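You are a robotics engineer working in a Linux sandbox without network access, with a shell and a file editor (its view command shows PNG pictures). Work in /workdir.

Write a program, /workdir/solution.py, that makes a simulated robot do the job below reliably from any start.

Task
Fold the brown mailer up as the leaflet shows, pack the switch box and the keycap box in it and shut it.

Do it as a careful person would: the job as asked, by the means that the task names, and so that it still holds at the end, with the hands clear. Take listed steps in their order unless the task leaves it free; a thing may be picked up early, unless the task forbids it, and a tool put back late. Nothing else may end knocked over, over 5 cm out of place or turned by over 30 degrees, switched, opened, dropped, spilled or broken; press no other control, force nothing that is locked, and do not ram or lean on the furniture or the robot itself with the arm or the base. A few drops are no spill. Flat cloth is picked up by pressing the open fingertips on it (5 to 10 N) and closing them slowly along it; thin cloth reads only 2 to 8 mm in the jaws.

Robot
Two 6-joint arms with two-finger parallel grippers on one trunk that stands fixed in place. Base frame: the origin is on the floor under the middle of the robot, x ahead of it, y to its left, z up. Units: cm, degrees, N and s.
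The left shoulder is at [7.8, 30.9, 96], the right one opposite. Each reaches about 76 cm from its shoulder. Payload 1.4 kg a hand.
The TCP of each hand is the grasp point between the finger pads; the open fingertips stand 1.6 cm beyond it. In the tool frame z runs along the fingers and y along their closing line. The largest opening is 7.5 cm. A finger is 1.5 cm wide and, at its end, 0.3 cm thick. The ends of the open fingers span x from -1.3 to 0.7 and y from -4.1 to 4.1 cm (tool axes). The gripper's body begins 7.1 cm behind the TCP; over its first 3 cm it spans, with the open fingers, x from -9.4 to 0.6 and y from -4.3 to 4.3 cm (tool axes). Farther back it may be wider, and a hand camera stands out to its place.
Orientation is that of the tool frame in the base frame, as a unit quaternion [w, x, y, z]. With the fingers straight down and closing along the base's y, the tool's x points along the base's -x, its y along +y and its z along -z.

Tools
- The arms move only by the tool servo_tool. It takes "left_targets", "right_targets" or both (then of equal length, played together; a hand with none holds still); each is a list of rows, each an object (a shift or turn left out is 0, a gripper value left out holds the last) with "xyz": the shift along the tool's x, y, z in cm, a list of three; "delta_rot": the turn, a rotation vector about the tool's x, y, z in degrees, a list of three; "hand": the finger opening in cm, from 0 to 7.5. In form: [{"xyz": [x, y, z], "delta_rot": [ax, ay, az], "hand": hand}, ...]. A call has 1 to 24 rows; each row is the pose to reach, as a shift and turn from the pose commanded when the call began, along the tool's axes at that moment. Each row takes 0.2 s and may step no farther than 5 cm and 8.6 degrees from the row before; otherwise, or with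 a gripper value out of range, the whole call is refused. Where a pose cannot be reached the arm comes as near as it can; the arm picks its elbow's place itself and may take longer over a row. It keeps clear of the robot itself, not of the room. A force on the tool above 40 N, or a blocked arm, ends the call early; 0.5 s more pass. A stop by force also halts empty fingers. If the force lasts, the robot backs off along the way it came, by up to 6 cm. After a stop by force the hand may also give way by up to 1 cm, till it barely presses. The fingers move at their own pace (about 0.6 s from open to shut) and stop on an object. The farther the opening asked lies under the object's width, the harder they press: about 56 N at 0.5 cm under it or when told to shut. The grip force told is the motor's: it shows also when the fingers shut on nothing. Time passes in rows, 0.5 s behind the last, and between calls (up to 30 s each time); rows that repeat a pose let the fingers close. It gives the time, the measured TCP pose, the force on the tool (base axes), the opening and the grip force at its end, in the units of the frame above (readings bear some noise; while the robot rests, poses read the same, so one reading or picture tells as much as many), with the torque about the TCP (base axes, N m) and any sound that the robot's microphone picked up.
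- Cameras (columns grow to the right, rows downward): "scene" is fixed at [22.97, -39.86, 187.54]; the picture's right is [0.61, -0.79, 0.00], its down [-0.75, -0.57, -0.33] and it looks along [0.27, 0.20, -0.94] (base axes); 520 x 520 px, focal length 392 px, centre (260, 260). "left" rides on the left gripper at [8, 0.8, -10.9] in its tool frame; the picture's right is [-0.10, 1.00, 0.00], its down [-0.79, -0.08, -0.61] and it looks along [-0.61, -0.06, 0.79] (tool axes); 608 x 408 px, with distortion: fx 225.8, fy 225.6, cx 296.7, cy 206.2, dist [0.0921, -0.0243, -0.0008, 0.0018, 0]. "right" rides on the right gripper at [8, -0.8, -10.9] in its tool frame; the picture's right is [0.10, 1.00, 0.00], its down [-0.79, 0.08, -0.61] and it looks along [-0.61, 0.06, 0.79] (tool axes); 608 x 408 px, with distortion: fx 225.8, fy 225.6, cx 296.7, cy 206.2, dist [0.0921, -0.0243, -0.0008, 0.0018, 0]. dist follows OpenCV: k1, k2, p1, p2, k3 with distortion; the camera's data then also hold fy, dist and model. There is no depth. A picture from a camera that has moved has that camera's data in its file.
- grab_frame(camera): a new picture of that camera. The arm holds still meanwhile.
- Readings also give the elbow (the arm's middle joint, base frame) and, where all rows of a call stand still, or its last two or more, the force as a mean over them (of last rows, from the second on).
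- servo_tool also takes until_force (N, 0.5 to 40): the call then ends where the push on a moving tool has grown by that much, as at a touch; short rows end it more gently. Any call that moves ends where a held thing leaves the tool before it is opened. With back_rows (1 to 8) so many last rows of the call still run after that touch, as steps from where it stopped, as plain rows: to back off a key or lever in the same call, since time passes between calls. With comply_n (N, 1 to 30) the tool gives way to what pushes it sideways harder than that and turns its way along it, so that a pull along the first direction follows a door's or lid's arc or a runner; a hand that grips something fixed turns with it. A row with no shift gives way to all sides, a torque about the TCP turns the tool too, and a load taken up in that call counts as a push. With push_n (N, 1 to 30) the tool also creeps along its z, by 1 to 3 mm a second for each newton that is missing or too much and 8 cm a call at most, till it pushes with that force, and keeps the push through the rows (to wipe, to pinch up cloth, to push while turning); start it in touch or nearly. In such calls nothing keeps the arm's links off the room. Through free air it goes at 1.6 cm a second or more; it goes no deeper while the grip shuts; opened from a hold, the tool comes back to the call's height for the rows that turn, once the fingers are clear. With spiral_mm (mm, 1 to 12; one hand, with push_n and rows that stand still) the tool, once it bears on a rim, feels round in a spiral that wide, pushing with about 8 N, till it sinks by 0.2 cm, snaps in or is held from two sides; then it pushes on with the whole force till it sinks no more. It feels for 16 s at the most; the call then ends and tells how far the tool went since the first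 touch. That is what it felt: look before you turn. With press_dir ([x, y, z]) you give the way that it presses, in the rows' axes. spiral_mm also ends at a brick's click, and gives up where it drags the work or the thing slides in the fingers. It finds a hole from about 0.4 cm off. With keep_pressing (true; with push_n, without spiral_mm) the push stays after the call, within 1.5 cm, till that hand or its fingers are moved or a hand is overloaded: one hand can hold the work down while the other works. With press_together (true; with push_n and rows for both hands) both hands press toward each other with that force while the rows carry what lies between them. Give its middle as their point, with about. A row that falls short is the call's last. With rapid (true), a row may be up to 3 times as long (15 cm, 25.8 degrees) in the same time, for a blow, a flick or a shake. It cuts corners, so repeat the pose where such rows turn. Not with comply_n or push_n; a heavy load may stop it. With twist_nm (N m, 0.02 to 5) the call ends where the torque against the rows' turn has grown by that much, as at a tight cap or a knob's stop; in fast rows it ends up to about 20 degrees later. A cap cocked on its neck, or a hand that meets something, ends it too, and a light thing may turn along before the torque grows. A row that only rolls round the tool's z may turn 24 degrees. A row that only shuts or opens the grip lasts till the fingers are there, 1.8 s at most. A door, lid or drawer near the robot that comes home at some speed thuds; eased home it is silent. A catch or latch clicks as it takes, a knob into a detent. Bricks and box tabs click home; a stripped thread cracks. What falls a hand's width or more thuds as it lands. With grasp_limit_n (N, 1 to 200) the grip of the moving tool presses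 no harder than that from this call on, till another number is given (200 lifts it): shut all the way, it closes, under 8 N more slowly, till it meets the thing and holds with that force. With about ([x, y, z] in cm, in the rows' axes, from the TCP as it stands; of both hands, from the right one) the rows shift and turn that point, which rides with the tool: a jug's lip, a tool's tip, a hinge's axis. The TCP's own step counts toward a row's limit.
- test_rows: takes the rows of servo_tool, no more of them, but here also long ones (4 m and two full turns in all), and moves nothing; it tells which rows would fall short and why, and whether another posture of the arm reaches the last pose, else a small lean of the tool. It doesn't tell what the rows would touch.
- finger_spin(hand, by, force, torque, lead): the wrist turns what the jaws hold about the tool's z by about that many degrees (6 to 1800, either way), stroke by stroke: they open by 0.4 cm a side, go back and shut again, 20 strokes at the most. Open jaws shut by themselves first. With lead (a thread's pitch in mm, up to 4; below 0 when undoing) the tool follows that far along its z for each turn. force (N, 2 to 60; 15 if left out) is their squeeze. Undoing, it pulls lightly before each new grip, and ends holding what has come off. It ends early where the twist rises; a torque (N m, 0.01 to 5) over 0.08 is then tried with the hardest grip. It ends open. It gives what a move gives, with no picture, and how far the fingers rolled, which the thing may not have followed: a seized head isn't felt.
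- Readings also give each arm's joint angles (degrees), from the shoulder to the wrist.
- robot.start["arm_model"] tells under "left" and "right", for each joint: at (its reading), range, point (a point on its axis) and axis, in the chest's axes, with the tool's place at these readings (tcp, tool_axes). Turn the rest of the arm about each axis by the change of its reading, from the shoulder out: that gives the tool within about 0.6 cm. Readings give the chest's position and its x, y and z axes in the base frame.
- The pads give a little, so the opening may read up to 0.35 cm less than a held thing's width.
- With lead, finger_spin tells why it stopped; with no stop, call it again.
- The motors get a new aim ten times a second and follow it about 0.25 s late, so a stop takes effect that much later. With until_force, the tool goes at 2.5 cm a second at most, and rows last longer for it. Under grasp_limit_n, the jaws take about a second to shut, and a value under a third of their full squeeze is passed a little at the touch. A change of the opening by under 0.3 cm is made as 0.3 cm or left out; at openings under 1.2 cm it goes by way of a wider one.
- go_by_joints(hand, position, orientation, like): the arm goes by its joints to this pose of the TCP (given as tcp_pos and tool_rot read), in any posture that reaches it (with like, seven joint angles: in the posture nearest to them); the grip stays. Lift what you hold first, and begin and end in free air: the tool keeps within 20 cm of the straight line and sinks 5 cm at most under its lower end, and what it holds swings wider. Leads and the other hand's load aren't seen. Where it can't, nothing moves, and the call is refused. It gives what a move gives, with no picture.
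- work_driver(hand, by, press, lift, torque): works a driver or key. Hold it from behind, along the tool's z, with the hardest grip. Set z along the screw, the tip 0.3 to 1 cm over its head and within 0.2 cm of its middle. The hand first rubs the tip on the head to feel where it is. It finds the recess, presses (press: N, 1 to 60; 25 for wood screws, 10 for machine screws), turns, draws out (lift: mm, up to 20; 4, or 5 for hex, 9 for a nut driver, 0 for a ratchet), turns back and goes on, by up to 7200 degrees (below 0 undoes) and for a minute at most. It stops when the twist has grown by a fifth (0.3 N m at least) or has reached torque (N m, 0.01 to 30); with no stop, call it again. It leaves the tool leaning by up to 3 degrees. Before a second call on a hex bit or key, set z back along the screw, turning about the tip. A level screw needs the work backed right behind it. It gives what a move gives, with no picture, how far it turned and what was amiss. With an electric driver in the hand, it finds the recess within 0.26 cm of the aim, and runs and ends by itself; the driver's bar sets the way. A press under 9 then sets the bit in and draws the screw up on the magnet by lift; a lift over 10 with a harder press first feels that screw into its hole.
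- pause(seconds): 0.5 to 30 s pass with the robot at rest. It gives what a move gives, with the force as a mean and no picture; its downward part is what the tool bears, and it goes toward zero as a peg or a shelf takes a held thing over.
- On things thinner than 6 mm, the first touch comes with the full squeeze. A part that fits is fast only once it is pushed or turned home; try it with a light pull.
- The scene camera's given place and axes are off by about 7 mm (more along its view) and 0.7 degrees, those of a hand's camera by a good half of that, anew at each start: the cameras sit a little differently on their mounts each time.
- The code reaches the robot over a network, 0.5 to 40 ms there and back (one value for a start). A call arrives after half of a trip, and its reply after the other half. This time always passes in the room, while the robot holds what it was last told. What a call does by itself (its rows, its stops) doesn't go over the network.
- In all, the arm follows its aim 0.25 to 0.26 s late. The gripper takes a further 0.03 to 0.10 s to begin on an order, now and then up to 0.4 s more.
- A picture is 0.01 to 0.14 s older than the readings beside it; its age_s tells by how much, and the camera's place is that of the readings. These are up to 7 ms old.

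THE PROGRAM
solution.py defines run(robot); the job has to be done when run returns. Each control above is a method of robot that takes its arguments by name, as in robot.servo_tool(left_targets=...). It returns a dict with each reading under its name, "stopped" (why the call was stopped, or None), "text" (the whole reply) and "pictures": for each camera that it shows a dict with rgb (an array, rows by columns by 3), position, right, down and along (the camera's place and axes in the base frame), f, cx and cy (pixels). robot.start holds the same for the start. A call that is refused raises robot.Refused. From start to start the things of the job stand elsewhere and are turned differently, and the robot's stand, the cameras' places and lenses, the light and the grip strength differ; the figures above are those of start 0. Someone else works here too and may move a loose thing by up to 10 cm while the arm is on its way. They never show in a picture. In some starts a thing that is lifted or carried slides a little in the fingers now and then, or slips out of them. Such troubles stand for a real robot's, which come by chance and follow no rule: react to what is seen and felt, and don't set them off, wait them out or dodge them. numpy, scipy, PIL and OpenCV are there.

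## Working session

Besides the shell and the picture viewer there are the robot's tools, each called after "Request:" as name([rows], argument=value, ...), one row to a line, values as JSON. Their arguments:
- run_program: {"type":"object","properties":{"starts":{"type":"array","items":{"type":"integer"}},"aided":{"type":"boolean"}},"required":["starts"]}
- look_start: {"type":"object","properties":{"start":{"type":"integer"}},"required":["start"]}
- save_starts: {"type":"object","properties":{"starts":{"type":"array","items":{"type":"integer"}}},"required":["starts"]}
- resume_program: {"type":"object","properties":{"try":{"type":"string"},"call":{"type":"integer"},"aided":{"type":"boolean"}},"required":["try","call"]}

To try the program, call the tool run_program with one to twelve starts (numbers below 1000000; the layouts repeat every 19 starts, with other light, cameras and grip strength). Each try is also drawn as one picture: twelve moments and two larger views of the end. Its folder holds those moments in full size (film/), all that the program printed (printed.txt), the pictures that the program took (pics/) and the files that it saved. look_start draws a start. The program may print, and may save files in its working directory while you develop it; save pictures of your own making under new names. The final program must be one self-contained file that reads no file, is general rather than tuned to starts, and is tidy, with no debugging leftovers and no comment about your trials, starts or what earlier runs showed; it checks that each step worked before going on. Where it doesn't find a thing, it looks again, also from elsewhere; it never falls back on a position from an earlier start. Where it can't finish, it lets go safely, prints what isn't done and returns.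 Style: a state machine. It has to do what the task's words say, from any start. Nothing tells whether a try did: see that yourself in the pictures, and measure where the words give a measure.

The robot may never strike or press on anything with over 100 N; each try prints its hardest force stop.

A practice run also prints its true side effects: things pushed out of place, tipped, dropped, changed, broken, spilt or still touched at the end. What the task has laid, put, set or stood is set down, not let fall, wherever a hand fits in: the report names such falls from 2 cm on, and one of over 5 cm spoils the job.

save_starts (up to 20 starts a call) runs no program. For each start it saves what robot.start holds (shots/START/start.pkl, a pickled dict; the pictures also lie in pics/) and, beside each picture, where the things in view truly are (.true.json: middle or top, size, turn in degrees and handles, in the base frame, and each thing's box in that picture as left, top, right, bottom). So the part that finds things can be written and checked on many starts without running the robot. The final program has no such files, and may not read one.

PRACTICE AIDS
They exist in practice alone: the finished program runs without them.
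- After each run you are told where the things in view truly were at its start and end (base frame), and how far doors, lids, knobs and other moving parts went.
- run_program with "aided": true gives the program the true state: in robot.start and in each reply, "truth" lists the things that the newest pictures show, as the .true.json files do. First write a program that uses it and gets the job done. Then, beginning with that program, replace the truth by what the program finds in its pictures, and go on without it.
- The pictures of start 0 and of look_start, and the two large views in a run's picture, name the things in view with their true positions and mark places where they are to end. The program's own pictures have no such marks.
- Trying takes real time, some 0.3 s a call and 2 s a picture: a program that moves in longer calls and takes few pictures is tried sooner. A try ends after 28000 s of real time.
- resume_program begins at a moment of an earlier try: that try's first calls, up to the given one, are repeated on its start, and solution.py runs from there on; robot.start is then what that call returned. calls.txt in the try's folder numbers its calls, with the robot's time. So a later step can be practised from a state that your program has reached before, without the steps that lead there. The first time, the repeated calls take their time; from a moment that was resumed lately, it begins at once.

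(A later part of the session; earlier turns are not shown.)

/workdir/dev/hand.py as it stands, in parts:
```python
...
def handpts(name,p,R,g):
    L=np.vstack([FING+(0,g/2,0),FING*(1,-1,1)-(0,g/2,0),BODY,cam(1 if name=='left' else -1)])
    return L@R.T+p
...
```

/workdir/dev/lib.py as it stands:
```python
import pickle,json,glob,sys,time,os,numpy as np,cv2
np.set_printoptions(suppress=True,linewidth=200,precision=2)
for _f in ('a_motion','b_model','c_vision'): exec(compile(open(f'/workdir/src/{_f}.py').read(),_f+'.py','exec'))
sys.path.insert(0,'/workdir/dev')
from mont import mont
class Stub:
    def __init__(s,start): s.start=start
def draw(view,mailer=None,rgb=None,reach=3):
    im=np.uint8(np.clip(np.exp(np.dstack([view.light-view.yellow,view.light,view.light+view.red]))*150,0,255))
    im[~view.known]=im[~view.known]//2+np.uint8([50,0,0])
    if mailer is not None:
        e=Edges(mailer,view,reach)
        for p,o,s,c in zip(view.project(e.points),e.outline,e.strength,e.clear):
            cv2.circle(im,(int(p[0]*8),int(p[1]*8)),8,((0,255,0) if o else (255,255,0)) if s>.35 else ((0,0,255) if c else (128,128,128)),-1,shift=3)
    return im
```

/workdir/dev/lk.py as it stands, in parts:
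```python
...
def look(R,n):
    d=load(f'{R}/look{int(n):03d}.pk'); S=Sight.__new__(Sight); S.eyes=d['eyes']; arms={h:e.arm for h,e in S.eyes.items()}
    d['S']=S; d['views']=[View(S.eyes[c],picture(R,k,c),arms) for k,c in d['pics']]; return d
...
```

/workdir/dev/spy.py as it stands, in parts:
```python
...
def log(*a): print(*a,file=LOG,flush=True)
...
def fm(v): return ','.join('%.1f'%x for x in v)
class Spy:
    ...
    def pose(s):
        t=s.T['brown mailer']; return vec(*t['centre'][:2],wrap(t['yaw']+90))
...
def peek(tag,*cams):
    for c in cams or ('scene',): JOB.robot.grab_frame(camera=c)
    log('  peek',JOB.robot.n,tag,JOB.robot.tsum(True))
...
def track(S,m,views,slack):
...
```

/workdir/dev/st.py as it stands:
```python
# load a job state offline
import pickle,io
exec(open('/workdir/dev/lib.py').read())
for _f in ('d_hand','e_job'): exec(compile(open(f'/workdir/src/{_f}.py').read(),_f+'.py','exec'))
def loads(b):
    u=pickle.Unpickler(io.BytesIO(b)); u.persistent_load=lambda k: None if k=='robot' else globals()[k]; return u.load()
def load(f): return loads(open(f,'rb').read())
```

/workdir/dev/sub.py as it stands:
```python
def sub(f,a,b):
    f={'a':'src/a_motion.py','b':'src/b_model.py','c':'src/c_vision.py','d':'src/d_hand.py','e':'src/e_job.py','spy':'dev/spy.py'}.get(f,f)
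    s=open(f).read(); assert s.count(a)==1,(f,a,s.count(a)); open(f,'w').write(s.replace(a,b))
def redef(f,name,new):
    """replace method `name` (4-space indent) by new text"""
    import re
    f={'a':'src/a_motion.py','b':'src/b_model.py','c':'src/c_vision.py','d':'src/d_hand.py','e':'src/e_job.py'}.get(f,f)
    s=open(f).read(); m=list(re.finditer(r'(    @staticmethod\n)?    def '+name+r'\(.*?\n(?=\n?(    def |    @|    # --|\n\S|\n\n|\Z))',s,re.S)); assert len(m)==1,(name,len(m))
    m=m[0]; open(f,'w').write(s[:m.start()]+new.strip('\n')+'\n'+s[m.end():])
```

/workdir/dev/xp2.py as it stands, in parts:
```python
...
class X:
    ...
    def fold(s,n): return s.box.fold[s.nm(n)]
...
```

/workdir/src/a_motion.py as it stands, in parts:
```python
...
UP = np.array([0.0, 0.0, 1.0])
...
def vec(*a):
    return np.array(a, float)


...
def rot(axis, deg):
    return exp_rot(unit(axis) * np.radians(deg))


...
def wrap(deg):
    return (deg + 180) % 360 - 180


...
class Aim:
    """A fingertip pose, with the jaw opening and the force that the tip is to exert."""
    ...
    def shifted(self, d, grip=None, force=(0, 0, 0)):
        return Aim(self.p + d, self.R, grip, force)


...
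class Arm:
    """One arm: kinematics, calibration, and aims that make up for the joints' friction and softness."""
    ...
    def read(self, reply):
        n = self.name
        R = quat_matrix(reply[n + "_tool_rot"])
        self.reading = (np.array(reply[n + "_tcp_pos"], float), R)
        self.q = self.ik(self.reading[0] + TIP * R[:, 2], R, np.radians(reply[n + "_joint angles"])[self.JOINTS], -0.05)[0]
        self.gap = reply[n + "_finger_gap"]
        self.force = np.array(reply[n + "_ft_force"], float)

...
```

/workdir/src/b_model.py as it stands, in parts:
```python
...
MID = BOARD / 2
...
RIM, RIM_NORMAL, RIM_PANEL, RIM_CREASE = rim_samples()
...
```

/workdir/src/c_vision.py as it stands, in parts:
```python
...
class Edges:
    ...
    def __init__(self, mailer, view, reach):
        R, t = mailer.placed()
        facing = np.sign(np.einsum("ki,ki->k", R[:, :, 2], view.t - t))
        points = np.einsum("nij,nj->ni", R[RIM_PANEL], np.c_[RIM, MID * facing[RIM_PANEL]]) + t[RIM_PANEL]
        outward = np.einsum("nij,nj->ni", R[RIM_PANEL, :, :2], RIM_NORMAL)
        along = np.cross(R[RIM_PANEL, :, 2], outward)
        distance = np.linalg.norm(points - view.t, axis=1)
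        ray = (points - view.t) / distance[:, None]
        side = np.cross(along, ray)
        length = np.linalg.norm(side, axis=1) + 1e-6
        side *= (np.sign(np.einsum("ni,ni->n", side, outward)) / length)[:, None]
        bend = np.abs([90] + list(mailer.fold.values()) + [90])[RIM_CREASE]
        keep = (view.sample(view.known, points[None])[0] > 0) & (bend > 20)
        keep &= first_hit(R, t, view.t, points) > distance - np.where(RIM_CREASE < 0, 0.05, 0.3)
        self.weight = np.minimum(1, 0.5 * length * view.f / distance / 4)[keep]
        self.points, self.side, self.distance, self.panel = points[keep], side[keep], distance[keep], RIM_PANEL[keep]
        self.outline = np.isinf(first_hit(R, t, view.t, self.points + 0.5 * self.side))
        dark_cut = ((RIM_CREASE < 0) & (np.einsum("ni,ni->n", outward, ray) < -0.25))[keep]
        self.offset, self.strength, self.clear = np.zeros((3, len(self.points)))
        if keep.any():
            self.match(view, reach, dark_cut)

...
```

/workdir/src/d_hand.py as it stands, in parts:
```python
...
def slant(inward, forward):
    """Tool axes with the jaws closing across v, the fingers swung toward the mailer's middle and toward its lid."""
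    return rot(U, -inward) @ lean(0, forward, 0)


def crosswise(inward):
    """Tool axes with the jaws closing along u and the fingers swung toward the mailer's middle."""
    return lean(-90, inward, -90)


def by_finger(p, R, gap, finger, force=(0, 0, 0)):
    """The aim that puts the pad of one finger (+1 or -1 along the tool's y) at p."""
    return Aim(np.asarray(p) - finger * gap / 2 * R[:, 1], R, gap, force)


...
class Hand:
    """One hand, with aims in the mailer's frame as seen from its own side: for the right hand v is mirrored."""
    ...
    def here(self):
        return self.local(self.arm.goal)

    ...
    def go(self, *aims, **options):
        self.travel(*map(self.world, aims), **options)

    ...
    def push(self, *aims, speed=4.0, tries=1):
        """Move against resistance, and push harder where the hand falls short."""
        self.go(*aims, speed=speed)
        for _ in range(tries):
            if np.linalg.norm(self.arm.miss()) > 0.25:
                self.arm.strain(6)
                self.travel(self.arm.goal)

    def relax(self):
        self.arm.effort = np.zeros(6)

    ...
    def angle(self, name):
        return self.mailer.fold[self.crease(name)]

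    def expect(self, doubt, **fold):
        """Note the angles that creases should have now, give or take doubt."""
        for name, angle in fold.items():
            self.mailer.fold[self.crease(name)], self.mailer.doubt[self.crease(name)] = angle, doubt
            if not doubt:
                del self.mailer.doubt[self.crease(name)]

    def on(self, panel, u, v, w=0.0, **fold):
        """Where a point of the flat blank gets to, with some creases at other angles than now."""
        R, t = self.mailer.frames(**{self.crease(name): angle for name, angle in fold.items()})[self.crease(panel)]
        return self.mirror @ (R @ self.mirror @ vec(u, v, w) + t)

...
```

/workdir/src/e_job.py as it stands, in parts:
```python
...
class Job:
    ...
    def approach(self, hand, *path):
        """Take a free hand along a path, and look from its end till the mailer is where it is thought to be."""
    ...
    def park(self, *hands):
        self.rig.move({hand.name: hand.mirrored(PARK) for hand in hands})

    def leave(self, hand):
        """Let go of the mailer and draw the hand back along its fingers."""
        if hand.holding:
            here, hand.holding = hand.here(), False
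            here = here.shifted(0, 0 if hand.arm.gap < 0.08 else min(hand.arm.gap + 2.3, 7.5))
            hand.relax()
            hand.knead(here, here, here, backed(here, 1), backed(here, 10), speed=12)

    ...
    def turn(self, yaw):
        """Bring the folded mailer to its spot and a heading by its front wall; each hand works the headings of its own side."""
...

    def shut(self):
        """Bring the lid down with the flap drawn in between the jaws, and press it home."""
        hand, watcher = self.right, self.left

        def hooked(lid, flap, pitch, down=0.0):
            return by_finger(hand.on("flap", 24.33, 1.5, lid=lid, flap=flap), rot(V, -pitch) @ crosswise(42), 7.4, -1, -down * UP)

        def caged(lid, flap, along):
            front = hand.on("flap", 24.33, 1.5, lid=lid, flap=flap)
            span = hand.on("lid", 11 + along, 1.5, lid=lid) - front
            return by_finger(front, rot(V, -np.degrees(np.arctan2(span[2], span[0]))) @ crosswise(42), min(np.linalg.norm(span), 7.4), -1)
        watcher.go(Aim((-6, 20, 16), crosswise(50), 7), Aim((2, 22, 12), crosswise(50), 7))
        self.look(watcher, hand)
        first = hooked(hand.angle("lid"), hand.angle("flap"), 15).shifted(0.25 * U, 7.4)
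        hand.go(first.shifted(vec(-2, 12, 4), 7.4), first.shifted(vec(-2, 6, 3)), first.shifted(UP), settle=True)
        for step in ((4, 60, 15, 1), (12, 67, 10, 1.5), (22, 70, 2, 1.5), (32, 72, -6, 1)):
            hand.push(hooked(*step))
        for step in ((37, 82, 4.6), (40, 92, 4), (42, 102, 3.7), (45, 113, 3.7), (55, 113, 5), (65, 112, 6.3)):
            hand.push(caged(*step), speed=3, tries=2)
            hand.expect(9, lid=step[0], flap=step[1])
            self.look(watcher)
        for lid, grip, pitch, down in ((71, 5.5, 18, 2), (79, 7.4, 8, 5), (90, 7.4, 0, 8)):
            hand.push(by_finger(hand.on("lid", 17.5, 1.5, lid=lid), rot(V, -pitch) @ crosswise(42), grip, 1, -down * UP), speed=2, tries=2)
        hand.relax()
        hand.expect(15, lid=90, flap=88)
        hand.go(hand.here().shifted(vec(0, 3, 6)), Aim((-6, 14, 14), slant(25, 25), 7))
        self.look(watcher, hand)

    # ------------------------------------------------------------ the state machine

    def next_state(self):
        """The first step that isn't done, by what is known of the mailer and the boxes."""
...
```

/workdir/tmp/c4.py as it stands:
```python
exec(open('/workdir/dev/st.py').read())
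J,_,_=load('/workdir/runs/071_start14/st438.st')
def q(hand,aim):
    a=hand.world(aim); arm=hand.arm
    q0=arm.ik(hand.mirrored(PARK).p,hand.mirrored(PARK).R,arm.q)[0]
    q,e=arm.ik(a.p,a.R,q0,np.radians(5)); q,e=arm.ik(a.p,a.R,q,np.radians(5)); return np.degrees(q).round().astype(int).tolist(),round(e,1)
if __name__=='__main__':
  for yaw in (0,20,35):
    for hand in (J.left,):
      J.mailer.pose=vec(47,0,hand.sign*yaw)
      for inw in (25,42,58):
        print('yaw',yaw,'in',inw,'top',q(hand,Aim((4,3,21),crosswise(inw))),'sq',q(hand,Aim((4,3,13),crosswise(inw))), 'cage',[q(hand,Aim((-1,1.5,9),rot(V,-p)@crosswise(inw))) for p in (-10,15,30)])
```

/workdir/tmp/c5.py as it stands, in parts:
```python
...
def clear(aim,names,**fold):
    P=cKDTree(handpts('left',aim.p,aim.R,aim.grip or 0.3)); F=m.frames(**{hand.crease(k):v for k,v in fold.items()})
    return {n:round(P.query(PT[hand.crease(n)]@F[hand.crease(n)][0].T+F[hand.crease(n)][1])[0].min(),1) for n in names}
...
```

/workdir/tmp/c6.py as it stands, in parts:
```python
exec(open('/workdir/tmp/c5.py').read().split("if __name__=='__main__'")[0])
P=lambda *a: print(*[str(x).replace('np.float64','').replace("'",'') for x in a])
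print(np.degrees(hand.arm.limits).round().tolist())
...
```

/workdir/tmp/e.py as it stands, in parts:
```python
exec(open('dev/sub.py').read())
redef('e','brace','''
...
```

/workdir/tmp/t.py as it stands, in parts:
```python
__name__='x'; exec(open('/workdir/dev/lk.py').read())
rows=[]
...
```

```bash
cd /workdir; dev/lg 1; dev/tr "approach|park|look|turn|hold_side|leave"
```

```text
#### runs/083_start14
== bend_flap call 354 t565 M47.7,0.0,-43 B=89 F=90 i-=99 o-=90 t+=79 t-=80| look 358 r q0.99 d-0.1,0.0,-0.7| look 367 l q0.87 d0.2,0.8,-0.5!| look 373 r q0.86 d-0.0,0.7,-1.4| peek 381 pause M48.5,0.3,2 t1 B=90 T=87 F=90 fe+=90 i+=100 i-=99 o+=90
== squash 1 flap call 382 t622 M47.6,-0.1,0 B=90 T=51 F=90 fe+=90 i+=100 i-=99 o+=90| look 385 r q0.89 d-0.2,0.6,-2.7 T56/51| peek 405 pause M47.7,0.0,-1 t1 B=90 T=172 fe+=90 i+=100 i-=99 o+=90 o-=90 w+=2| look 408 r q0.95 d0.1,0.3,-0.5
== bend_wing 1 call 408 t661 M47.8,0.1,0 B=90 be+=90 T=104 F=90 fe+=90 i+=100 o+=90| look 411 r q0.92 d-0.0,-0.8,0.9| peek 419 pause M48.1,0.1,3 t1 B=90 T=104 F=90 i+=100 i-=99 o+=90 o-=90 w+=-3 w-=100
== squash 1 wing call 420 t686 M48.2,0.2,1 B=90 T=104 F=90 i+=100 i-=99 o+=90 o-=90 w+=-2 w-=58| look 423 r q0.95 d0.2,-0.8,0.1! w+5/-2| peek 439 pause M47.7,0.1,1 B=90 T=104 F=90 i+=100 i-=99 o+=90 o-=90 w-=172| look 442 r q1.06 d0.0,-0.8,-0.8 w+5/-0
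== bend_wing 0 call 442 t710 M47.7,0.1,1 B=90 T=104 F=90 i+=100 i-=99 o+=90 o-=90 w-=101| look 447 r q1.06 d-0.2,-0.1,-1.0| look 454 l q0.96 d-0.0,0.7,-0.3 w+5/-0| peek 460 pause M48.1,0.2,0 T=104 fe+=90 fe-=90 i+=100 i-=100 o+=90 o-=90 w+=98 w-=101
== squash 0 wing call 461 t752 M48.1,0.2,0 B=89 F=90 fe+=90 fe-=90 i+=100 i-=100 o+=90 o-=90 w+=57 w-=101| look 464 l q0.95 d0.2,1.1,-0.8!| peek 484 pause M47.9,0.2,1 t1 T=104 F=90 fe-=90 i+=100 i-=100 o+=90 o-=90 w+=172 w-=101| look 487 l q0.90 d-0.3,0.7,-3.1! T117/104!
== shut call 487 t780 M48.0,0.2,1 B=90 T=104 F=90 fe-=90 i-=101 o+=90 o-=90 w+=101 w-=101
END 488 M45.4,-2.5,-1 T=104 fe+=90 fe-=89 i-=100 o+=90 o-=90 w+=100 w-=100 swi 45.6,-1.9,75.1 key 45.8,-2.4,76.8|
361 carry:1193   r(-5.1,3.0,3.3) e(0.0,-0.0,-0.0) g0.24 M47.5,0.0,0
368 hold_lid:1407   l(5.2,13.5,8.7) e(-0.0,-0.0,-0.0) g4.99 M47.5,0.0,0
369 hold_lid:1409   l(5.1,6.2,8.8) e(-0.1,-0.1,0.1) g0.24 M47.4,0.0,0
370 hold_lid:1412   l(5.0,6.2,8.7) e(-0.2,-0.1,0.0) g0.24 M47.3,0.0,0
374 bend_flap:1477   r(5.3,10.7,21.9) e(-0.0,-0.1,0.5) g4.01 M47.3,0.0,0
375 bend_flap:1477   r(5.3,10.8,21.2) e(-0.0,-0.0,-0.2) g4.01 M47.3,0.0,0
376 bend_flap:1477   r(5.4,10.7,21.5) e(0.0,-0.1,0.1) g4.01 M47.3,0.0,0
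377 bend_flap:1477   r(5.4,10.9,21.6) e(0.1,0.1,0.1) g4.01 M47.3,0.0,0
378 bend_flap:1478   r(5.2,4.3,18.4) e(-0.1,-0.1,-0.2) g0.22 M47.2,0.0,-1 T=-2 w+=2
379 bend_flap:1480   r(3.9,4.2,16.2) e(-0.2,-0.2,0.5) g0.24 M48.4,0.4,2 t1 T=87 w+=-1
380 bend_flap:1481 paus  M48.5,0.3,2 t1
381 bend_flap:1481 grab  M48.5,0.3,2 t1
382 bend_flap:1482   r(0.2,11.8,19.1) e(-0.0,0.1,0.1) g3.00 M47.6,-0.1,0 T=51
386 squash:1455   r(4.7,1.2,21.4) e(-0.2,-0.3,0.1) g5.02 M47.6,-0.1,0
387 squash:1455   r(4.8,1.4,21.0) e(-0.1,-0.1,-0.3) g5.02 M47.6,-0.1,0
388 squash:1455   r(5.0,1.6,21.3) e(0.1,0.1,-0.0) g5.02 M47.6,-0.1,0
389 squash:1455   r(4.9,1.4,21.8) e(0.0,-0.1,0.5) g5.02 M47.6,-0.1,0
390 squash:1457   r(4.6,1.3,18.7) e(-0.3,-0.2,-0.1) g5.02 M47.6,-0.1,0 T=61
391 squash:1457   r(4.6,1.3,18.7) e(-0.3,-0.2,-0.1) g5.02 M47.6,-0.1,0
392 squash:1457   r(3.5,1.8,17.5) e(-0.7,0.3,-0.4) g5.02 M47.6,-0.1,0 T=80
393 squash:1457   r(3.8,1.6,17.6) e(-0.4,0.1,-0.3) g5.02 M47.6,-0.1,0
394 squash:1457   r(3.4,1.8,16.3) e(-0.4,0.3,-0.5) g5.02 M47.6,-0.1,0 T=94
395 squash:1457   r(3.3,1.7,16.2) e(-0.5,0.2,-0.7) g5.02 M47.6,-0.1,0
396 squash:1457   r(3.6,1.9,14.7) e(-0.1,0.4,-1.0) g5.02 M47.6,-0.1,0 T=114
397 squash:1457   r(3.6,1.8,14.6) e(-0.1,0.3,-1.1) g5.02 M47.6,-0.1,0
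398 squash:1457   r(4.1,1.9,14.2) e(0.2,0.4,-0.5) g5.02 M47.6,-0.1,0 T=123
399 squash:1457   r(4.1,1.8,14.2) e(0.2,0.3,-0.5) g5.02 M47.6,-0.1,0
400 squash:1457   r(5.0,1.8,13.5) e(0.6,0.3,-0.1) g5.04 M47.7,-0.1,0 T=136
401 squash:1457   r(5.0,1.8,13.6) e(0.6,0.3,-0.1) g5.04 M47.7,-0.1,0
402 squash:1458   r(4.1,1.4,13.0) e(0.0,-0.1,0.4) g2.83 M47.7,-0.1,0 T=145
403 squash:1459   r(4.9,1.4,13.2) e(-0.4,-0.1,0.5) g0.70 M47.6,0.0,-1 T=172 w+=2
404 squash:1462 paus  M47.7,0.0,-1 t1
405 squash:1462 grab  M47.7,0.0,-1 t1
406 squash:1463   r(2.3,1.4,12.8) e(-0.0,-0.1,0.2) g7.03 M47.8,0.1,0 T=104
407 squash:1464   r(2.5,7.7,22.7) e(0.2,0.2,0.0) g7.03 M47.8,0.1,0
412 bend_wing:1432   r(5.0,15.7,11.4) e(-0.0,-0.2,-0.1) g4.03 M47.8,0.0,0
413 bend_wing:1432   r(5.2,15.9,11.5) e(0.2,0.0,0.0) g4.03 M47.8,0.0,0
414 bend_wing:1432   r(4.7,15.9,11.6) e(-0.3,-0.0,0.1) g4.03 M47.8,0.0,0
415 bend_wing:1432   r(5.3,16.0,11.6) e(0.2,0.0,0.2) g4.03 M47.8,0.0,0
416 bend_wing:1433   r(5.0,10.2,9.8) e(-0.1,-0.0,0.2) g0.22 M47.8,0.0,1
417 bend_wing:1435   r(2.6,6.6,9.8) e(-0.2,-0.8,0.1) g0.22 M48.0,0.1,3 t2 w+=-3 w-=99
418 bend_wing:1436 paus  M48.1,0.1,3 t1
419 bend_wing:1436 grab  M48.1,0.1,3 t1
420 bend_wing:1437   r(-3.4,13.2,12.0) e(-0.2,0.1,-0.2) g3.00 M48.2,0.2,1 w-=58
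424 squash:1455   r(5.4,12.3,9.7) e(0.1,0.0,-0.0) g5.02 M48.1,0.1,1
425 squash:1457   r(5.0,9.7,9.7) e(-0.3,-0.2,-0.0) g5.02 M48.1,0.1,1 w-=64
426 squash:1457   r(5.1,9.7,9.7) e(-0.2,-0.1,0.0) g5.02 M48.1,0.1,1
427 squash:1457   r(4.5,8.8,9.6) e(-0.3,-0.4,-0.1) g5.02 M48.1,0.1,1 w-=81
428 squash:1457   r(4.6,8.8,9.7) e(-0.3,-0.4,0.0) g5.02 M48.1,0.1,1
429 squash:1457   r(4.5,8.1,10.0) e(-0.1,-0.3,0.3) g5.02 M48.1,0.1,1 w-=92
430 squash:1457   r(4.2,8.2,9.7) e(-0.3,-0.3,0.1) g5.02 M48.1,0.1,1
431 squash:1457   r(4.9,7.8,9.8) e(0.4,0.1,0.2) g5.02 M48.1,0.1,1 w-=100
432 squash:1457   r(4.5,7.6,9.6) e(0.0,-0.0,0.0) g5.02 M48.1,0.1,1 w-=102
433 squash:1457   r(4.7,6.9,9.6) e(0.1,0.0,-0.0) g5.02 M48.1,0.1,1 w-=116
434 squash:1457   r(5.4,6.5,9.8) e(0.5,0.3,0.1) g5.02 M48.1,0.1,1 w-=131
435 squash:1457   r(5.5,6.2,9.8) e(0.6,0.0,0.1) g5.02 M48.1,0.1,1 w-=137
436 squash:1458   r(3.6,5.4,9.2) e(-0.4,-0.1,-0.6) g3.02 M48.1,0.1,1
437 squash:1459   r(4.6,5.7,9.2) e(-0.7,0.2,-0.6) g0.55 M47.7,0.1,1 w-=172
438 squash:1462 paus  M47.7,0.1,1
440 squash:1463   r(2.3,5.5,9.8) e(0.0,-0.0,0.0) g7.01 M47.7,0.1,1 w-=101
441 squash:1464   r(2.3,18.6,12.9) e(-0.1,0.1,0.1) g7.01 M47.7,0.1,1
455 bend_wing:1432   l(4.5,16.0,11.3) e(-0.0,0.1,-0.1) g4.01 M47.8,0.3,0
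456 bend_wing:1432   l(4.5,15.8,11.5) e(0.0,-0.1,0.1) g4.01 M47.8,0.3,0
457 bend_wing:1433   l(5.0,10.1,9.7) e(-0.0,-0.1,0.1) g0.22 M47.8,0.3,0 w+=4
458 bend_wing:1435   l(2.6,6.5,9.9) e(-0.2,-0.8,0.2) g0.22 M48.0,0.2,0 w+=98
459 bend_wing:1436 paus  M48.1,0.2,0
461 bend_wing:1437   l(-3.4,13.1,12.0) e(-0.1,0.0,-0.2) g3.00 M48.1,0.2,0 w+=57
465 squash:1455   l(5.6,12.2,10.0) e(-0.1,-0.2,0.1) g5.02 M48.1,0.2,0
466 squash:1455   l(5.8,12.4,10.1) e(0.1,-0.1,0.3) g5.02 M48.1,0.2,0
467 squash:1455   l(5.3,12.5,9.5) e(-0.3,0.0,-0.3) g5.02 M48.1,0.2,0
468 squash:1455   l(5.9,12.5,10.2) e(0.2,0.0,0.4) g5.02 M48.1,0.2,0
469 squash:1457   l(5.3,9.8,9.7) e(-0.4,-0.2,-0.1) g5.02 M48.1,0.2,0 w+=59
470 squash:1457   l(5.4,9.8,9.8) e(-0.3,-0.2,-0.0) g5.02 M48.1,0.2,0
471 squash:1457   l(4.6,8.8,10.0) e(-0.5,-0.5,0.1) g5.02 M48.1,0.2,0 w+=76
472 squash:1457   l(4.6,8.9,9.9) e(-0.5,-0.4,0.1) g5.02 M48.1,0.2,0
473 squash:1457   l(4.9,8.2,10.1) e(0.1,-0.4,0.2) g5.02 M48.1,0.2,0 w+=85
474 squash:1457   l(4.5,8.3,9.9) e(-0.3,-0.3,0.0) g5.02 M48.1,0.2,0
475 squash:1457   l(5.3,7.9,10.1) e(0.6,0.2,0.2) g5.02 M48.1,0.2,0 w+=89
476 squash:1457   l(4.8,7.8,9.8) e(0.1,0.1,-0.0) g5.02 M48.1,0.2,0 w+=91
477 squash:1457   l(5.2,7.3,9.7) e(0.4,0.3,-0.1) g5.02 M48.1,0.2,0 t1 w+=102
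478 squash:1457   l(4.8,7.0,9.6) e(-0.0,0.0,-0.2) g5.02 M48.1,0.1,0 t1 w+=105
479 squash:1457   l(5.6,6.3,10.2) e(0.5,0.1,0.4) g5.02 M48.1,0.1,0 t1 L=-2 w+=121
480 squash:1457   l(5.5,6.3,9.8) e(0.4,0.1,0.0) g5.02 M48.1,0.1,0
481 squash:1458   l(3.7,5.5,9.0) e(-0.3,-0.0,-0.8) g3.02 M48.1,0.1,0 t1 L=1 w+=130
482 squash:1459   l(4.9,5.9,9.1) e(-0.5,0.4,-0.7) g0.46 M47.9,0.2,1 t1 L=-1 w+=172
483 squash:1462 paus  M47.9,0.2,1 t1
484 squash:1462 grab  M47.9,0.2,1 t1
485 squash:1463   l(2.3,5.5,9.8) e(0.0,-0.0,-0.0) g6.96 M48.0,0.2,1 w+=101
486 squash:1464   l(2.3,18.5,13.0) e(-0.0,0.0,0.2) g6.96 M48.0,0.2,1
```

```bash
cd /workdir; cat dev/lk.py; python3 dev/lk.py runs/083_start14 367 411 464 487
```

```text
# lk RUN N... : draw the looks (truth-pose model left, refit right)
exec(open('/workdir/dev/st.py').read())
from PIL import Image
import copy
def picture(R,n,cam):
    calls=[l.split() for l in open(R+'/calls.txt')]
    idx=[int(c[0]) for c in calls if c[-1]=='grab_frame']
    fs=sorted(glob.glob(R+'/pics/*.png')); fs=[f for f in fs if not os.path.basename(f).startswith('000_')]
    f=fs[len(fs)-(len(idx)-idx.index(n))]; assert cam in f,(f,cam)
    p=json.load(open(f[:-3]+'json')); p['rgb']=np.array(Image.open(f).convert('RGB')); p['position']=np.array(p['position']); return p
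def look(R,n):
    d=load(f'{R}/look{int(n):03d}.pk'); S=Sight.__new__(Sight); S.eyes=d['eyes']; arms={h:e.arm for h,e in S.eyes.items()}
    d['S']=S; d['views']=[View(S.eyes[c],picture(R,k,c),arms) for k,c in d['pics']]; return d
if __name__=='__main__':
    R=sys.argv[1]; ims=[]
    for n in sys.argv[2:]:
        d=look(R,n); m=d['m']; T=copy.deepcopy(m)
        if len(np.atleast_1d(d['pose']))==3: T.pose=d['pose']; T.fold.update(d['fold'])
        a=[draw(v,T) for v in d['views']]
        q=d['S'].track(m,d['views'],d['slack'])
        print(n,'q%.2f'%q,m.pose-T.pose,{k:(round(m.fold[k]),round(T.fold[k]),m.doubt.get(k)) for k in m.fold if abs(m.fold[k]-T.fold[k])>4})
        for x,v in zip(a,d['views']): ims+=[x,draw(v,m)]
    mont(ims,2 if len(ims)<5 else 4,1 if len(ims)<5 else .66)
367 q0.87 [ 0.16  0.83 -0.48] {}
411 q0.92 [-0.02 -0.78  0.93] {}
464 q0.95 [ 0.21  1.08 -0.83] {}
487 q0.90 [-0.34  0.71 -3.14] {'flap': (117, 104, 5)}
```

View /workdir/tmp/a.png

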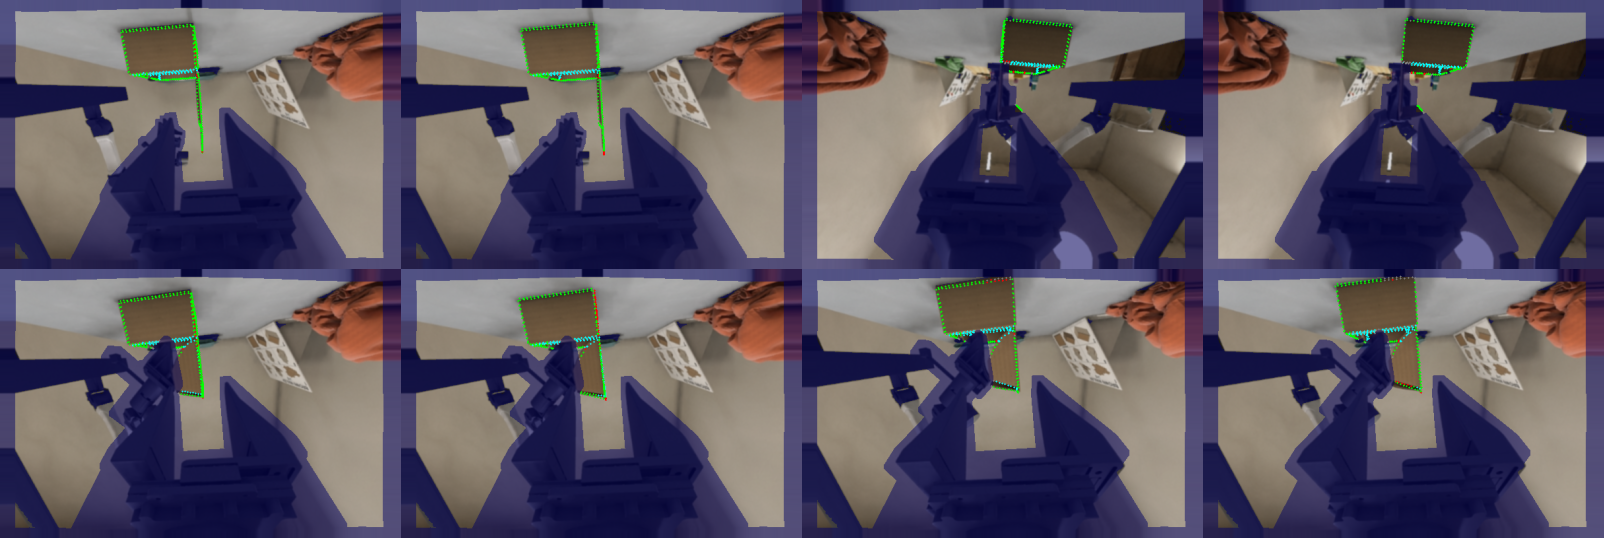

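```bash
cd /workdir; cat dev/st.py | head -30; ls runs/*/look*.pk | awk -F/ '{print $2}' | uniq -c | tr '\n' ' '; nproc; ls dev
```

```text
# load a job state offline
import pickle,io
exec(open('/workdir/dev/lib.py').read())
for _f in ('d_hand','e_job'): exec(compile(open(f'/workdir/src/{_f}.py').read(),_f+'.py','exec'))
def loads(b):
    u=pickle.Unpickler(io.BytesIO(b)); u.persistent_load=lambda k: None if k=='robot' else globals()[k]; return u.load()
def load(f): return loads(open(f,'rb').read())
      1 058_start14       6 058_start15       2 058_start18       4 058_start9       7 060_start14       3 060_start15       1 061_start15      24 062_start14      27 062_start15       1 062_start9       1 063_start9       1 064_start14       2 065_start1       4 065_start10       2 065_start5       4 065_start6       4 065_start9       5 066_start14       7 067_start14      11 068_start14      10 069_start14       4 070_start14      11 071_start14       8 072_start14       1 073_start14       1 074_start14       4 075_start14       3 076_start14       1 077_start14       2 078_start14       1 079_start14      11 080_start14       1 081_start14       7 082_start14      12 083_start14 2
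fr.py
fr2.py
fr3.py
hand.py
kin.py
kinc.py
lg
lib.py
lk.py
mk
mock.py
mock2.py
mock3.py
model0.py
mont.py
old
plan.py
see
spy.py
st.py
sub.py
tr
xp2.py
```

```bash
cd /workdir; cat > dev/ev.py <<'E'
# ev [-v] RUNGLOB... : refit logged looks, report errors
exec(open('/workdir/dev/lk.py').read().split("if __name__")[0])
from multiprocessing import Pool
def one(f):
    R=os.path.dirname(f); n=int(f[-6:-3])
    try: d=look(R,n)
    except Exception as e: return None
    m=d['m']
    if len(np.atleast_1d(d['pose']))!=3: return None
    if not hasattr(m,'doubt'): return None
    m0=dict(m.fold); q=d['S'].track(m,d['views'],d['slack']); e=m.pose-d['pose']; e[2]=wrap(e[2])
    e[:2]=(rot(UP,-m.pose[2])@vec(*e[:2],0))[:2]
    v=d['views'][0]; s=1 if v.eye.arm.name=='left' else -1
    return R[-11:],n,d['state'],''.join(v.eye.arm.name[0] for v in d['views']),q,e*(1,s,s),{k:(round(m0[k]),round(m.fold[k]),round(t)) for k,t in d['fold'].items() if k in m.doubt}
if __name__=='__main__':
    V_='-v' in sys.argv; fs=sorted(f for g in sys.argv[1:] if g!='-v' for f in glob.glob(f'/workdir/runs/{g}*/look*.pk'))
    res=[r for r in Pool(2).map(one,fs) if r]
    for r in res:
        bad={k:v for k,v in r[6].items() if abs(v[1]-v[2])>7}
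        if V_ or (np.abs(r[5])>(.6,.6,2.5)).any() or bad or r[4]<.7: print(r[0],r[1],*r[2],r[3],'q%.2f'%r[4],r[5].round(1),bad or '')
    E=np.array([r[5] for r in res]); print(len(res),'mean',E.mean(0).round(2),'med|e|',np.median(np.abs(E),0).round(2),'p90',np.percentile(np.abs(E),90,axis=0).round(2))
    F={}
    for r in res:
        for k,v in r[6].items(): F.setdefault(k.rstrip('+-'),[]).append(v[1]-v[2])
    print({k:(round(np.mean(v),1),round(np.percentile(np.abs(v),90),1)) for k,v in F.items()}.__str__().replace('np.float64',''))
E
time OMP_NUM_THREADS=1 python3 dev/ev.py 062 065 066 067 068 069 070 071 080 082 083
```

```text
062_start14 190 fold_sides r q0.90 [1.5 0.1 0.3] 
062_start14 199 fold_sides r q1.12 [-0.1  0.2  0.2] {'back_ear-': (76, 13, 0)}
062_start14 235 fold_sides r q0.71 [-0.1  0.2  0.5] {'lid': (8, 15, 0)}
062_start15 61 place l q0.15 [ -1.7   1.7 -21.2] 
062_start15 204 fold_sides r q1.15 [-0.1  0.1  0.8] {'back_ear+': (89, 89, 76)}
062_start15 213 fold_sides r q0.20 [-1.5  0.5 12.7] {'front_ear+': (89, 89, 104), 'back_ear-': (70, 66, 74), 'front_ear-': (76, 95, 14)}
062_start15 216 fold_sides r q1.07 [-0.   0.1 -0.1] {'back_ear-': (66, 64, 74)}
062_start15 239 fold_sides r q0.76 [0.4 0.3 0. ] {'lid': (8, 12, 1), 'front_ear+': (104, 104, 94)}
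068_start14 206 fold_ears 1 r q0.28 [-0.9 -0.2 -2.1] 
069_start14 212 fold_ears 1 r q1.03 [-0.   0.3  0.4] {'back_ear-': (77, 77, 92)}
071_start14 386 fold_wing 0 l q0.95 [-0.1  0.7 -1.8] 
071_start14 415 fold_wing 1 r q1.00 [0.1 0.8 0.2] 
071_start14 428 fold_wing 1 r q0.94 [-0.   0.7 -0.1] 
080_start14 381 fold_wing 0 l q0.88 [ 0.1  0.8 -0.5] 
080_start14 391 fold_wing 0 l q0.96 [-0.1  0.6 -1. ] 
080_start14 413 fold_wing 0 r q0.98 [ 0.2  0.8 -0.1] 
080_start14 424 fold_wing 0 r q0.99 [ 0.1  0.7 -0.1] 
080_start14 439 fold_wing 0 r q0.72 [ 0.1 -0.6 -0.6] 
082_start14 402 bend_flap r q0.66 [ 0.2 -0.2 -1.9] 
082_start14 411 squash 1 flap r q0.87 [-0.1 -0.9 -0.2] 
083_start14 367 bend_flap l q0.87 [ 0.2  0.8 -0.5] 
083_start14 373 bend_flap r q0.86 [-0.1 -0.7  1.4] 
083_start14 385 squash 1 flap r q0.89 [-0.2 -0.6  2.7] 
083_start14 411 bend_wing 1 r q0.92 [-0.   0.8 -0.9] 
083_start14 423 squash 1 wing r q0.95 [ 0.2  0.8 -0.1] 
083_start14 442 squash 1 wing r q1.06 [0.  0.8 0.8] 
083_start14 454 bend_wing 0 l q0.96 [-0.   0.7 -0.3] 
083_start14 464 squash 0 wing l q0.95 [ 0.2  1.1 -0.8] 
083_start14 487 squash 0 wing l q0.90 [-0.4  0.7 -3.1] {'flap': (108, 117, 104)}
146 mean [-0.08  0.12 -0.2 ] med|e| [0.13 0.1  0.47] p90 [0.31 0.66 1.01]
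{'front_ear': ((2.0), (4.3)), 'front': ((-1.4), (6.0)), 'back_ear': ((-0.7), (4.0)), 'back': ((-1.0), (2.0)), 'lid': ((0.8), (2.0)), 'wing': ((0.1), (4.0)), 'outer': ((0.3), (1.0)), 'top': ((0.3), (1.0)), 'inner': ((-1.3), (3.1)), 'flap': ((2.9), (5.9))}
real	0m9.121s
user	0m13.902s
sys	0m1.290s
```

```bash
cd /workdir; cp src/c_vision.py tmp/c_vision.bak; for k in 1.0 1.5 2.0; do cp tmp/c_vision.bak src/c_vision.py; python3 - $k <<'E'
import sys
exec(open('dev/sub.py').read())
sub('c','''        dark_cut = ((RIM_CREASE''','''        bulge = MID * (%s * side - facing[RIM_PANEL, None] * R[RIM_PANEL, :, 2])
        self.points = self.points + bulge[keep] * (self.outline & (RIM_CREASE[keep] >= 0))[:, None]
        dark_cut = ((RIM_CREASE'''%sys.argv[1])
E
echo k=$k; OMP_NUM_THREADS=1 python3 dev/ev.py 062 065 066 067 068 069 070 071 080 082 083 | grep -v "^06" | cut -c1-250 | tail -12; done
```

```text
k=1.0
071_start14 386 fold_wing 0 l q0.94 [-0.1  0.3 -1.3] {'wing+': (55, 63, 53)}
082_start14 411 squash 1 flap r q0.87 [-0.1 -0.6  0.3] 
083_start14 385 squash 1 flap r q0.86 [-0.2 -0.4  2.6] 
083_start14 487 squash 0 wing l q0.91 [-0.4  0.2 -2.8] {'flap': (108, 116, 104)}
146 mean [-0.08  0.04 -0.13] med|e| [0.11 0.09 0.44] p90 [0.28 0.29 0.9 ]
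{'front_ear': ((1.8), (4.3)), 'front': ((-1.4), (6.0)), 'back_ear': ((-0.8), (4.0)), 'back': ((-0.4), (2.0)), 'lid': ((0.4), (2.0)), 'wing': ((-0.2), (5.0)), 'outer': ((0.2), (1.0)), 'top': ((0.4), (1.0)), 'inner': ((-1.3), (3.1)), 'flap': ((2.1), (4
k=1.5
071_start14 398 fold_wing 0 l q0.97 [-0.1  0.1 -0.6] {'wing+': (93, 83, 91)}
083_start14 487 squash 0 wing l q0.92 [-0.4 -0.1 -2.6] {'flap': (108, 116, 104)}
146 mean [-0.08 -0.   -0.11] med|e| [0.11 0.1  0.46] p90 [0.25 0.24 1.01]
{'front_ear': ((1.8), (5.0)), 'front': ((-1.4), (6.0)), 'back_ear': ((-0.8), (4.0)), 'back': ((-0.3), (2.0)), 'lid': ((0.2), (2.0)), 'wing': ((-0.5), (5.0)), 'outer': ((0.1), (1.0)), 'top': ((0.5), (1.0)), 'inner': ((-1.3), (3.1)), 'flap': ((1.6), (4
k=2.0
083_start14 487 squash 0 wing l q0.91 [-0.4 -0.4 -2.5] {'flap': (108, 116, 104)}
146 mean [-0.07 -0.05 -0.09] med|e| [0.11 0.11 0.46] p90 [0.29 0.34 1.03]
{'front_ear': ((1.6), (5.0)), 'front': ((-1.7), (6.0)), 'back_ear': ((-0.9), (4.0)), 'back': ((-0.1), (2.0)), 'lid': ((0.1), (2.4)), 'wing': ((-0.4), (5.0)), 'outer': ((-0.1), (1.0)), 'top': ((0.5), (1.0)), 'inner': ((-1.3), (3.1)), 'flap': ((1.3), (
```

```bash
cd /workdir; cp tmp/c_vision.bak src/c_vision.py; cat > tmp/e.py <<'E'
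exec(open('dev/sub.py').read())
sub('c','''        dark_cut = ((RIM_CREASE''','''        bulge = MID * (1.4 * side - facing[RIM_PANEL, None] * R[RIM_PANEL, :, 2])           # of a crease seen against the background
        self.points = self.points + bulge[keep] * (self.outline & (RIM_CREASE[keep] >= 0))[:, None]
        dark_cut = ((RIM_CREASE''')
redef('e','shut','''
    def shut(self):
        """Bring the lid down with its flap tucked in between the jaws, and press it home."""
        hand = self.left

        def caged(lid, pitch, behind=0.0, ahead=0.0, out=0.0):
            R = rot(V, -pitch) @ crosswise(56)
            front = hand.on("flap", 23.75, 1, lid=lid, flap=114)
            normal = rot(V, -lid) @ -U
            gap = (hand.on("lid", 18, 1, lid=lid) - front) @ normal / (R[:, 1] @ normal)
            aim = by_finger(front - 0.7 * R[:, 0], R, gap, -1, behind * normal + ahead * rot(V, -114) @ normal)
            return Aim(aim.p + out * UP, R, gap + min(out, 1), aim.force)

        def pressing(lid, pitch, gap, force):
            R = rot(V, -pitch) @ crosswise(56)
            return by_finger(hand.on("lid", 18, 1, lid=lid) - 0.7 * R[:, 0], R, gap, 1, force * rot(V, -lid) @ -U)
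        self.leave(self.right)
        self.turn(0)
        self.park(self.right)
        self.approach(hand, Aim((0, 16, 21), crosswise(45), 4.5))
        first = hand.angle("lid")
        hand.go(caged(first, max(first - 33, -15), out=3.5), settle=True)
        for lid in np.linspace(first, 69, 9):
            hand.push(caged(lid, max(lid - 33, -15), 3.5, np.interp(lid, [0, 50], [4.5, 3])), speed=3)
        for step in ((71, 22, 5, 3), (79, 10, 7.4, 4), (91, 0, 7.4, 7)):
            hand.push(pressing(*step), speed=2, tries=2)
        hand.relax()
        hand.expect(15, lid=90, flap=88)
        hand.go(hand.here().shifted(vec(0, 3, 6)), Aim((-6, 14, 14), slant(25, 25), 7))
        self.look(hand)
''')
E
python3 tmp/e.py; cat > tmp/c6.py <<'E'
exec(open('/workdir/tmp/c5.py').read().split("if __name__=='__main__'")[0])
P=lambda *a: print(*[str(x).replace('np.float64','').replace("'",'') for x in a])
def caged(lid, pitch, behind=0.0, ahead=0.0, out=0.0):
            R = rot(V, -pitch) @ crosswise(56)
            front = hand.on("flap", 23.75, 1, lid=lid, flap=114)
            normal = rot(V, -lid) @ -U
            gap = (hand.on("lid", 18, 1, lid=lid) - front) @ normal / (R[:, 1] @ normal)
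            aim = by_finger(front - 0.7 * R[:, 0], R, gap, -1, behind * normal + ahead * rot(V, -114) @ normal)
            return Aim(aim.p + out * UP, R, gap + min(out, 1), aim.force)
for L,p,o in ((0,-15,3.5),(0,-15,0),(0,-33,0),(20,-13,0),(45,12,0),(61,28,0),(69,36,0),(73,40,0)):
    a=caged(L,p,3.5,3.5,o); P(L,p,a.p.round(1),round(a.grip,1),a.force.round(1),q(hand,a),clear(a,('lid','flap','wing','front','outer'),lid=L,flap=114,wing=101))
for L,p,g in ((71,22,5),(79,10,7.4),(91,0,7.4)):
    R = rot(V, -p) @ crosswise(56); a=by_finger(hand.on("lid", 18, 1, lid=L) - 0.7 * R[:, 0], R, g, 1); P(L,q(hand,a),clear(a,('lid','flap','front','outer'),lid=L,flap=100),handpts('left',a.p,a.R,g)[:,2].min().round(1))
P(q(hand,Aim((0, 16, 21), crosswise(45), 4.5)))
E
python3 tmp/c6.py
```

```text
0 -15 [ 4.2  0.6 18.6] 3.9 [-2.1  0.  -3.2] ([19, 60, 35, 71, 34, -55], (0.0)) {lid: (1.8), flap: (1.8), wing: (5.9), front: (14.7), outer: (12.4)}
0 -15 [ 4.2  0.6 15.1] 2.9 [-2.1  0.  -3.2] ([19, 59, 45, 62, 34, -55], (0.0)) {lid: (0.2), flap: (0.2), wing: (3.1), front: (11.9), outer: (9.6)}
0 -33 [ 4.3  0.6 14.5] 3.3 [-2.1  0.  -3.2] ([17, 74, 22, 83, 24, -60], (1.7)) {lid: (0.2), flap: (0.2), wing: (2.8), front: (12.0), outer: (8.9)}
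20 -13 [ 1.5  0.6 13.7] 3.3 [-0.9  0.  -3.7] ([20, 48, 68, 47, 35, -54], (0.0)) {lid: (0.2), flap: (0.2), wing: (2.8), front: (9.1), outer: (8.6)}
45 12 [-1.4  0.6 11.4] 3.3 [ 0.8  0.  -3.7] ([25, 29, 109, 2, 45, -55], (0.0)) {lid: (0.2), flap: (0.2), wing: (2.8), front: (5.0), outer: (7.4)}
61 28 [-2.7  0.6  9.4] 3.3 [ 1.8  0.  -3.4] ([28, 27, 127, -25, 52, -59], (0.0)) {lid: (0.2), flap: (0.2), wing: (2.8), front: (2.4), outer: (5.6)}
69 36 [-3.1  0.6  8.3] 3.3 [ 2.2  0.  -3.1] ([30, 30, 133, -39, 56, -61], (0.0)) {lid: (0.2), flap: (0.2), wing: (2.8), front: (1.2), outer: (4.6)}
73 40 [-3.2  0.6  7.7] 3.3 [ 2.5  0.  -2.9] ([30, 32, 135, -47, 58, -63], (0.0)) {lid: (0.2), flap: (0.2), wing: (2.8), front: (0.6), outer: (4.1)}
71 ([28, 28, 126, -22, 51, -56], (0.0)) {lid: (0.2), flap: (1.4), front: (1.1), outer: (5.3)} 6.5
79 ([27, 30, 120, -10, 46, -52], (0.0)) {lid: (0.2), flap: (2.8), front: (3.8), outer: (5.3)} 5.9
91 ([25, 34, 112, 1, 42, -50], (0.0)) {lid: (0.2), flap: (2.9), front: (3.4), outer: (4.6)} 5.1
([6, 30, 75, 69, 45, -81], (0.0))
```

```bash
cd /workdir; cat > tmp/e.py <<'E'
exec(open('dev/sub.py').read())
sub('e','''        def caged(lid, pitch, behind=0.0, ahead=0.0, out=0.0):
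            R = rot(V, -pitch) @ crosswise(56)
            front = hand.on("flap", 23.75, 1, lid=lid, flap=114)
            normal = rot(V, -lid) @ -U
            gap = (hand.on("lid", 18, 1, lid=lid) - front) @ normal / (R[:, 1] @ normal)
            aim = by_finger(front - 0.7 * R[:, 0], R, gap, -1, behind * normal + ahead * rot(V, -114) @ normal)
            return Aim(aim.p + out * UP, R, gap + min(out, 1), aim.force)
''','''        def caged(lid):
            R, normal = rot(V, -max(lid - 33, 0)) @ crosswise(56), rot(V, -lid) @ -U
            front = hand.on("flap", 23.75, 1, lid=lid, flap=114)
            gap = (hand.on("lid", 18, 1, lid=lid) - front) @ normal / (R[:, 1] @ normal)
            return by_finger(front - 0.7 * R[:, 0], R, gap, -1, 3.5 * normal + np.interp(lid, [0, 50], [4.5, 3]) * rot(V, -114) @ normal)
''')
sub('e','''        first = hand.angle("lid")
        hand.go(caged(first, max(first - 33, -15), out=3.5), settle=True)
        for lid in np.linspace(first, 69, 9):
            hand.push(caged(lid, max(lid - 33, -15), 3.5, np.interp(lid, [0, 50], [4.5, 3])), speed=3)
''','''        first = caged(hand.angle("lid"))
        hand.go(first.shifted(3 * UP, first.grip + 2), settle=True)
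        hand.go(first.shifted(0.4 * UP), speed=5)
        for lid in np.linspace(hand.angle("lid"), 69, 9):
            hand.push(caged(lid), speed=3)
''')
sub('spy','''PEEK=0
''','''PEEK=0
_correct=Arm.correct
def correct(a):
    log('  corr',a.name[0],JOB.robot.n,'e',' '.join('%.2f'%x for x in np.degrees(a.q_goal-a.q)),'lead',fm(a.lead)); _correct(a)
if CORR: Arm.correct=correct
'''.replace('CORR','0'))
E
python3 tmp/e.py; cat > tmp/x.py <<'E'
def XP(J):
    p=Hand.push
    def push(h,*a,**k): p(h,*a,**k); peek('p')
    Hand.push=push
    J.shut(); peek('end','left','scene')
E
dev/mk 1 "" runs/083_start14/st487.st tmp/x.py
```

```text
(no output)
```

Request:
resume_program(try="083_start14", call=487, aided=true)

```text
start 14: the program ran to its end; ended at 817 s after 46 calls; force stops 0; side effects: none; picture: runs/084_start14/film.png
truly, at the start (base frame, cm): brown mailer middle [36.1, 0.4, 74.1], turned -77.0 degrees; switch box middle [42.2, 24.4, 74.8], turned -14.0 degrees; brown mailer inside top [36.5, 0.5, 74.3], turned -77.0 degrees; keycap box middle [35.9, -25.5, 74.8], turned -23.0 degrees; brown mailer right front ear middle [30.9, -11.9, 74.1], turned to -0.0 degrees (shut 90.0, open 0.0); brown mailer left inner wall middle [31.9, 18.0, 74.1], turned to -0.0 degrees (shut 90.0, open 0.0); brown mailer left wall top middle [32.6, 15.0, 74.1], turned to -0.0 degrees (shut 90.0, open 0.0); brown mailer left outer wall middle [33.4, 11.8, 74.1], turned to -0.0 degrees (shut 90.0, open 0.0); brown mailer right outer wall middle [38.8, -11.0, 74.1], turned to -0.0 degrees (shut 90.0, open 0.0); brown mailer left back ear middle [41.3, 12.7, 74.1], turned to 0.0 degrees (shut 90.0, open 0.0); brown mailer right wall top middle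 [39.6, -14.2, 74.1], turned to -0.0 degrees (shut 90.0, open 0.0); brown mailer right inner wall middle [40.3, -17.2, 74.1], turned to -0.0 degrees (shut 90.0, open 0.0); brown mailer front wall middle [28.3, -1.5, 74.1], turned to 0.0 degrees (shut 90.0, open 0.0); brown mailer left front ear middle [25.9, 9.0, 74.1], turned to -0.0 degrees (shut 90.0, open 0.0); brown mailer left lid wing middle [49.3, 13.7, 74.1], turned to 0.0 degrees (shut 90.0, open 0.0); brown mailer right back ear middle [46.3, -8.2, 74.1], turned to 0.0 degrees (shut 90.0, open 0.0)
truly, at the end (base frame, cm): brown mailer middle [46.7, 0.1, 74.1], turned -90.0 degrees; switch box middle [46.7, 0.4, 75.1], turned -90.0 degrees; brown mailer inside top [47.1, 0.1, 74.3], turned -90.0 degrees; keycap box middle [46.8, -0.2, 76.8], turned 90.0 degrees; brown mailer left lid wing middle [46.6, 7.4, 81.6], turned to 100.5 degrees (shut 90.0, open 0.0); brown mailer left wall top middle [46.7, 8.6, 80.0], turned to 78.6 degrees (shut 90.0, open 0.0); brown mailer left front ear middle [43.8, 8.6, 76.9], turned to 89.5 degrees (shut 90.0, open 0.0); brown mailer left outer wall middle [46.7, 9.0, 77.1], turned to 89.6 degrees (shut 90.0, open 0.0); brown mailer left inner wall middle [46.7, 8.2, 77.3], turned to 100.6 degrees (shut 90.0, open 0.0); brown mailer tuck flap middle [43.0, 0.1, 84.1], turned to 103.8 degrees (shut 90.0, open 0.0); brown mailer lid middle [47.9, 0.1, 83.2], turned to 48.8 degrees (shut 90.0, open 0.0); brown mailer front wall middle [41.5, 0.1, 77.0], turned to 89.6 degrees (shut 90.0, open 0.0); brown mailer back wall middle [51.8, 0.1, 77.1], turned to 91.2 degrees (shut 90.0, open 0.0); brown mailer right lid wing middle [46.5, -7.2, 81.6], turned to 100.5 degrees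 (shut 90.0, open 0.0); brown mailer right wall top middle [46.7, -8.4, 80.0], turned to 79.3 degrees (shut 90.0, open 0.0); brown mailer right inner wall middle [46.7, -8.0, 77.3], turned to 99.9 degrees (shut 90.0, open 0.0)
truly, parts that move: brown mailer right front ear turns from 90 (shut) to 0 (open) degrees: -0 at the start, -0 to 89.5 on the way, 89.5 at the end; brown mailer left inner wall turns from 90 (shut) to 0 (open) degrees: -0 at the start, -0 to 100.6 on the way, 100.6 at the end; brown mailer left wall top turns from 90 (shut) to 0 (open) degrees: -0 at the start, -0 to 79 on the way, 78.6 at the end; brown mailer left outer wall turns from 90 (shut) to 0 (open) degrees: -0 at the start, -0 to 89.6 on the way, 89.6 at the end; brown mailer right outer wall turns from 90 (shut) to 0 (open) degrees: -0 at the start, -0 to 90.4 on the way, 89.6 at the end; brown mailer left back ear turns from 90 (shut) to 0 (open) degrees: 0 at the start, 0 to 89.5 on the way, 89.5 at the end; brown mailer right wall top turns from 90 (shut) to 0 (open) degrees: -0 at the start, -0 to 80.4 on the way, 79.3 at the end; brown mailer right inner wall turns from 90 (shut) to 0 (open) degrees: -0 at the start, -0 to 100.6 on the way, 99.9 at the end
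```

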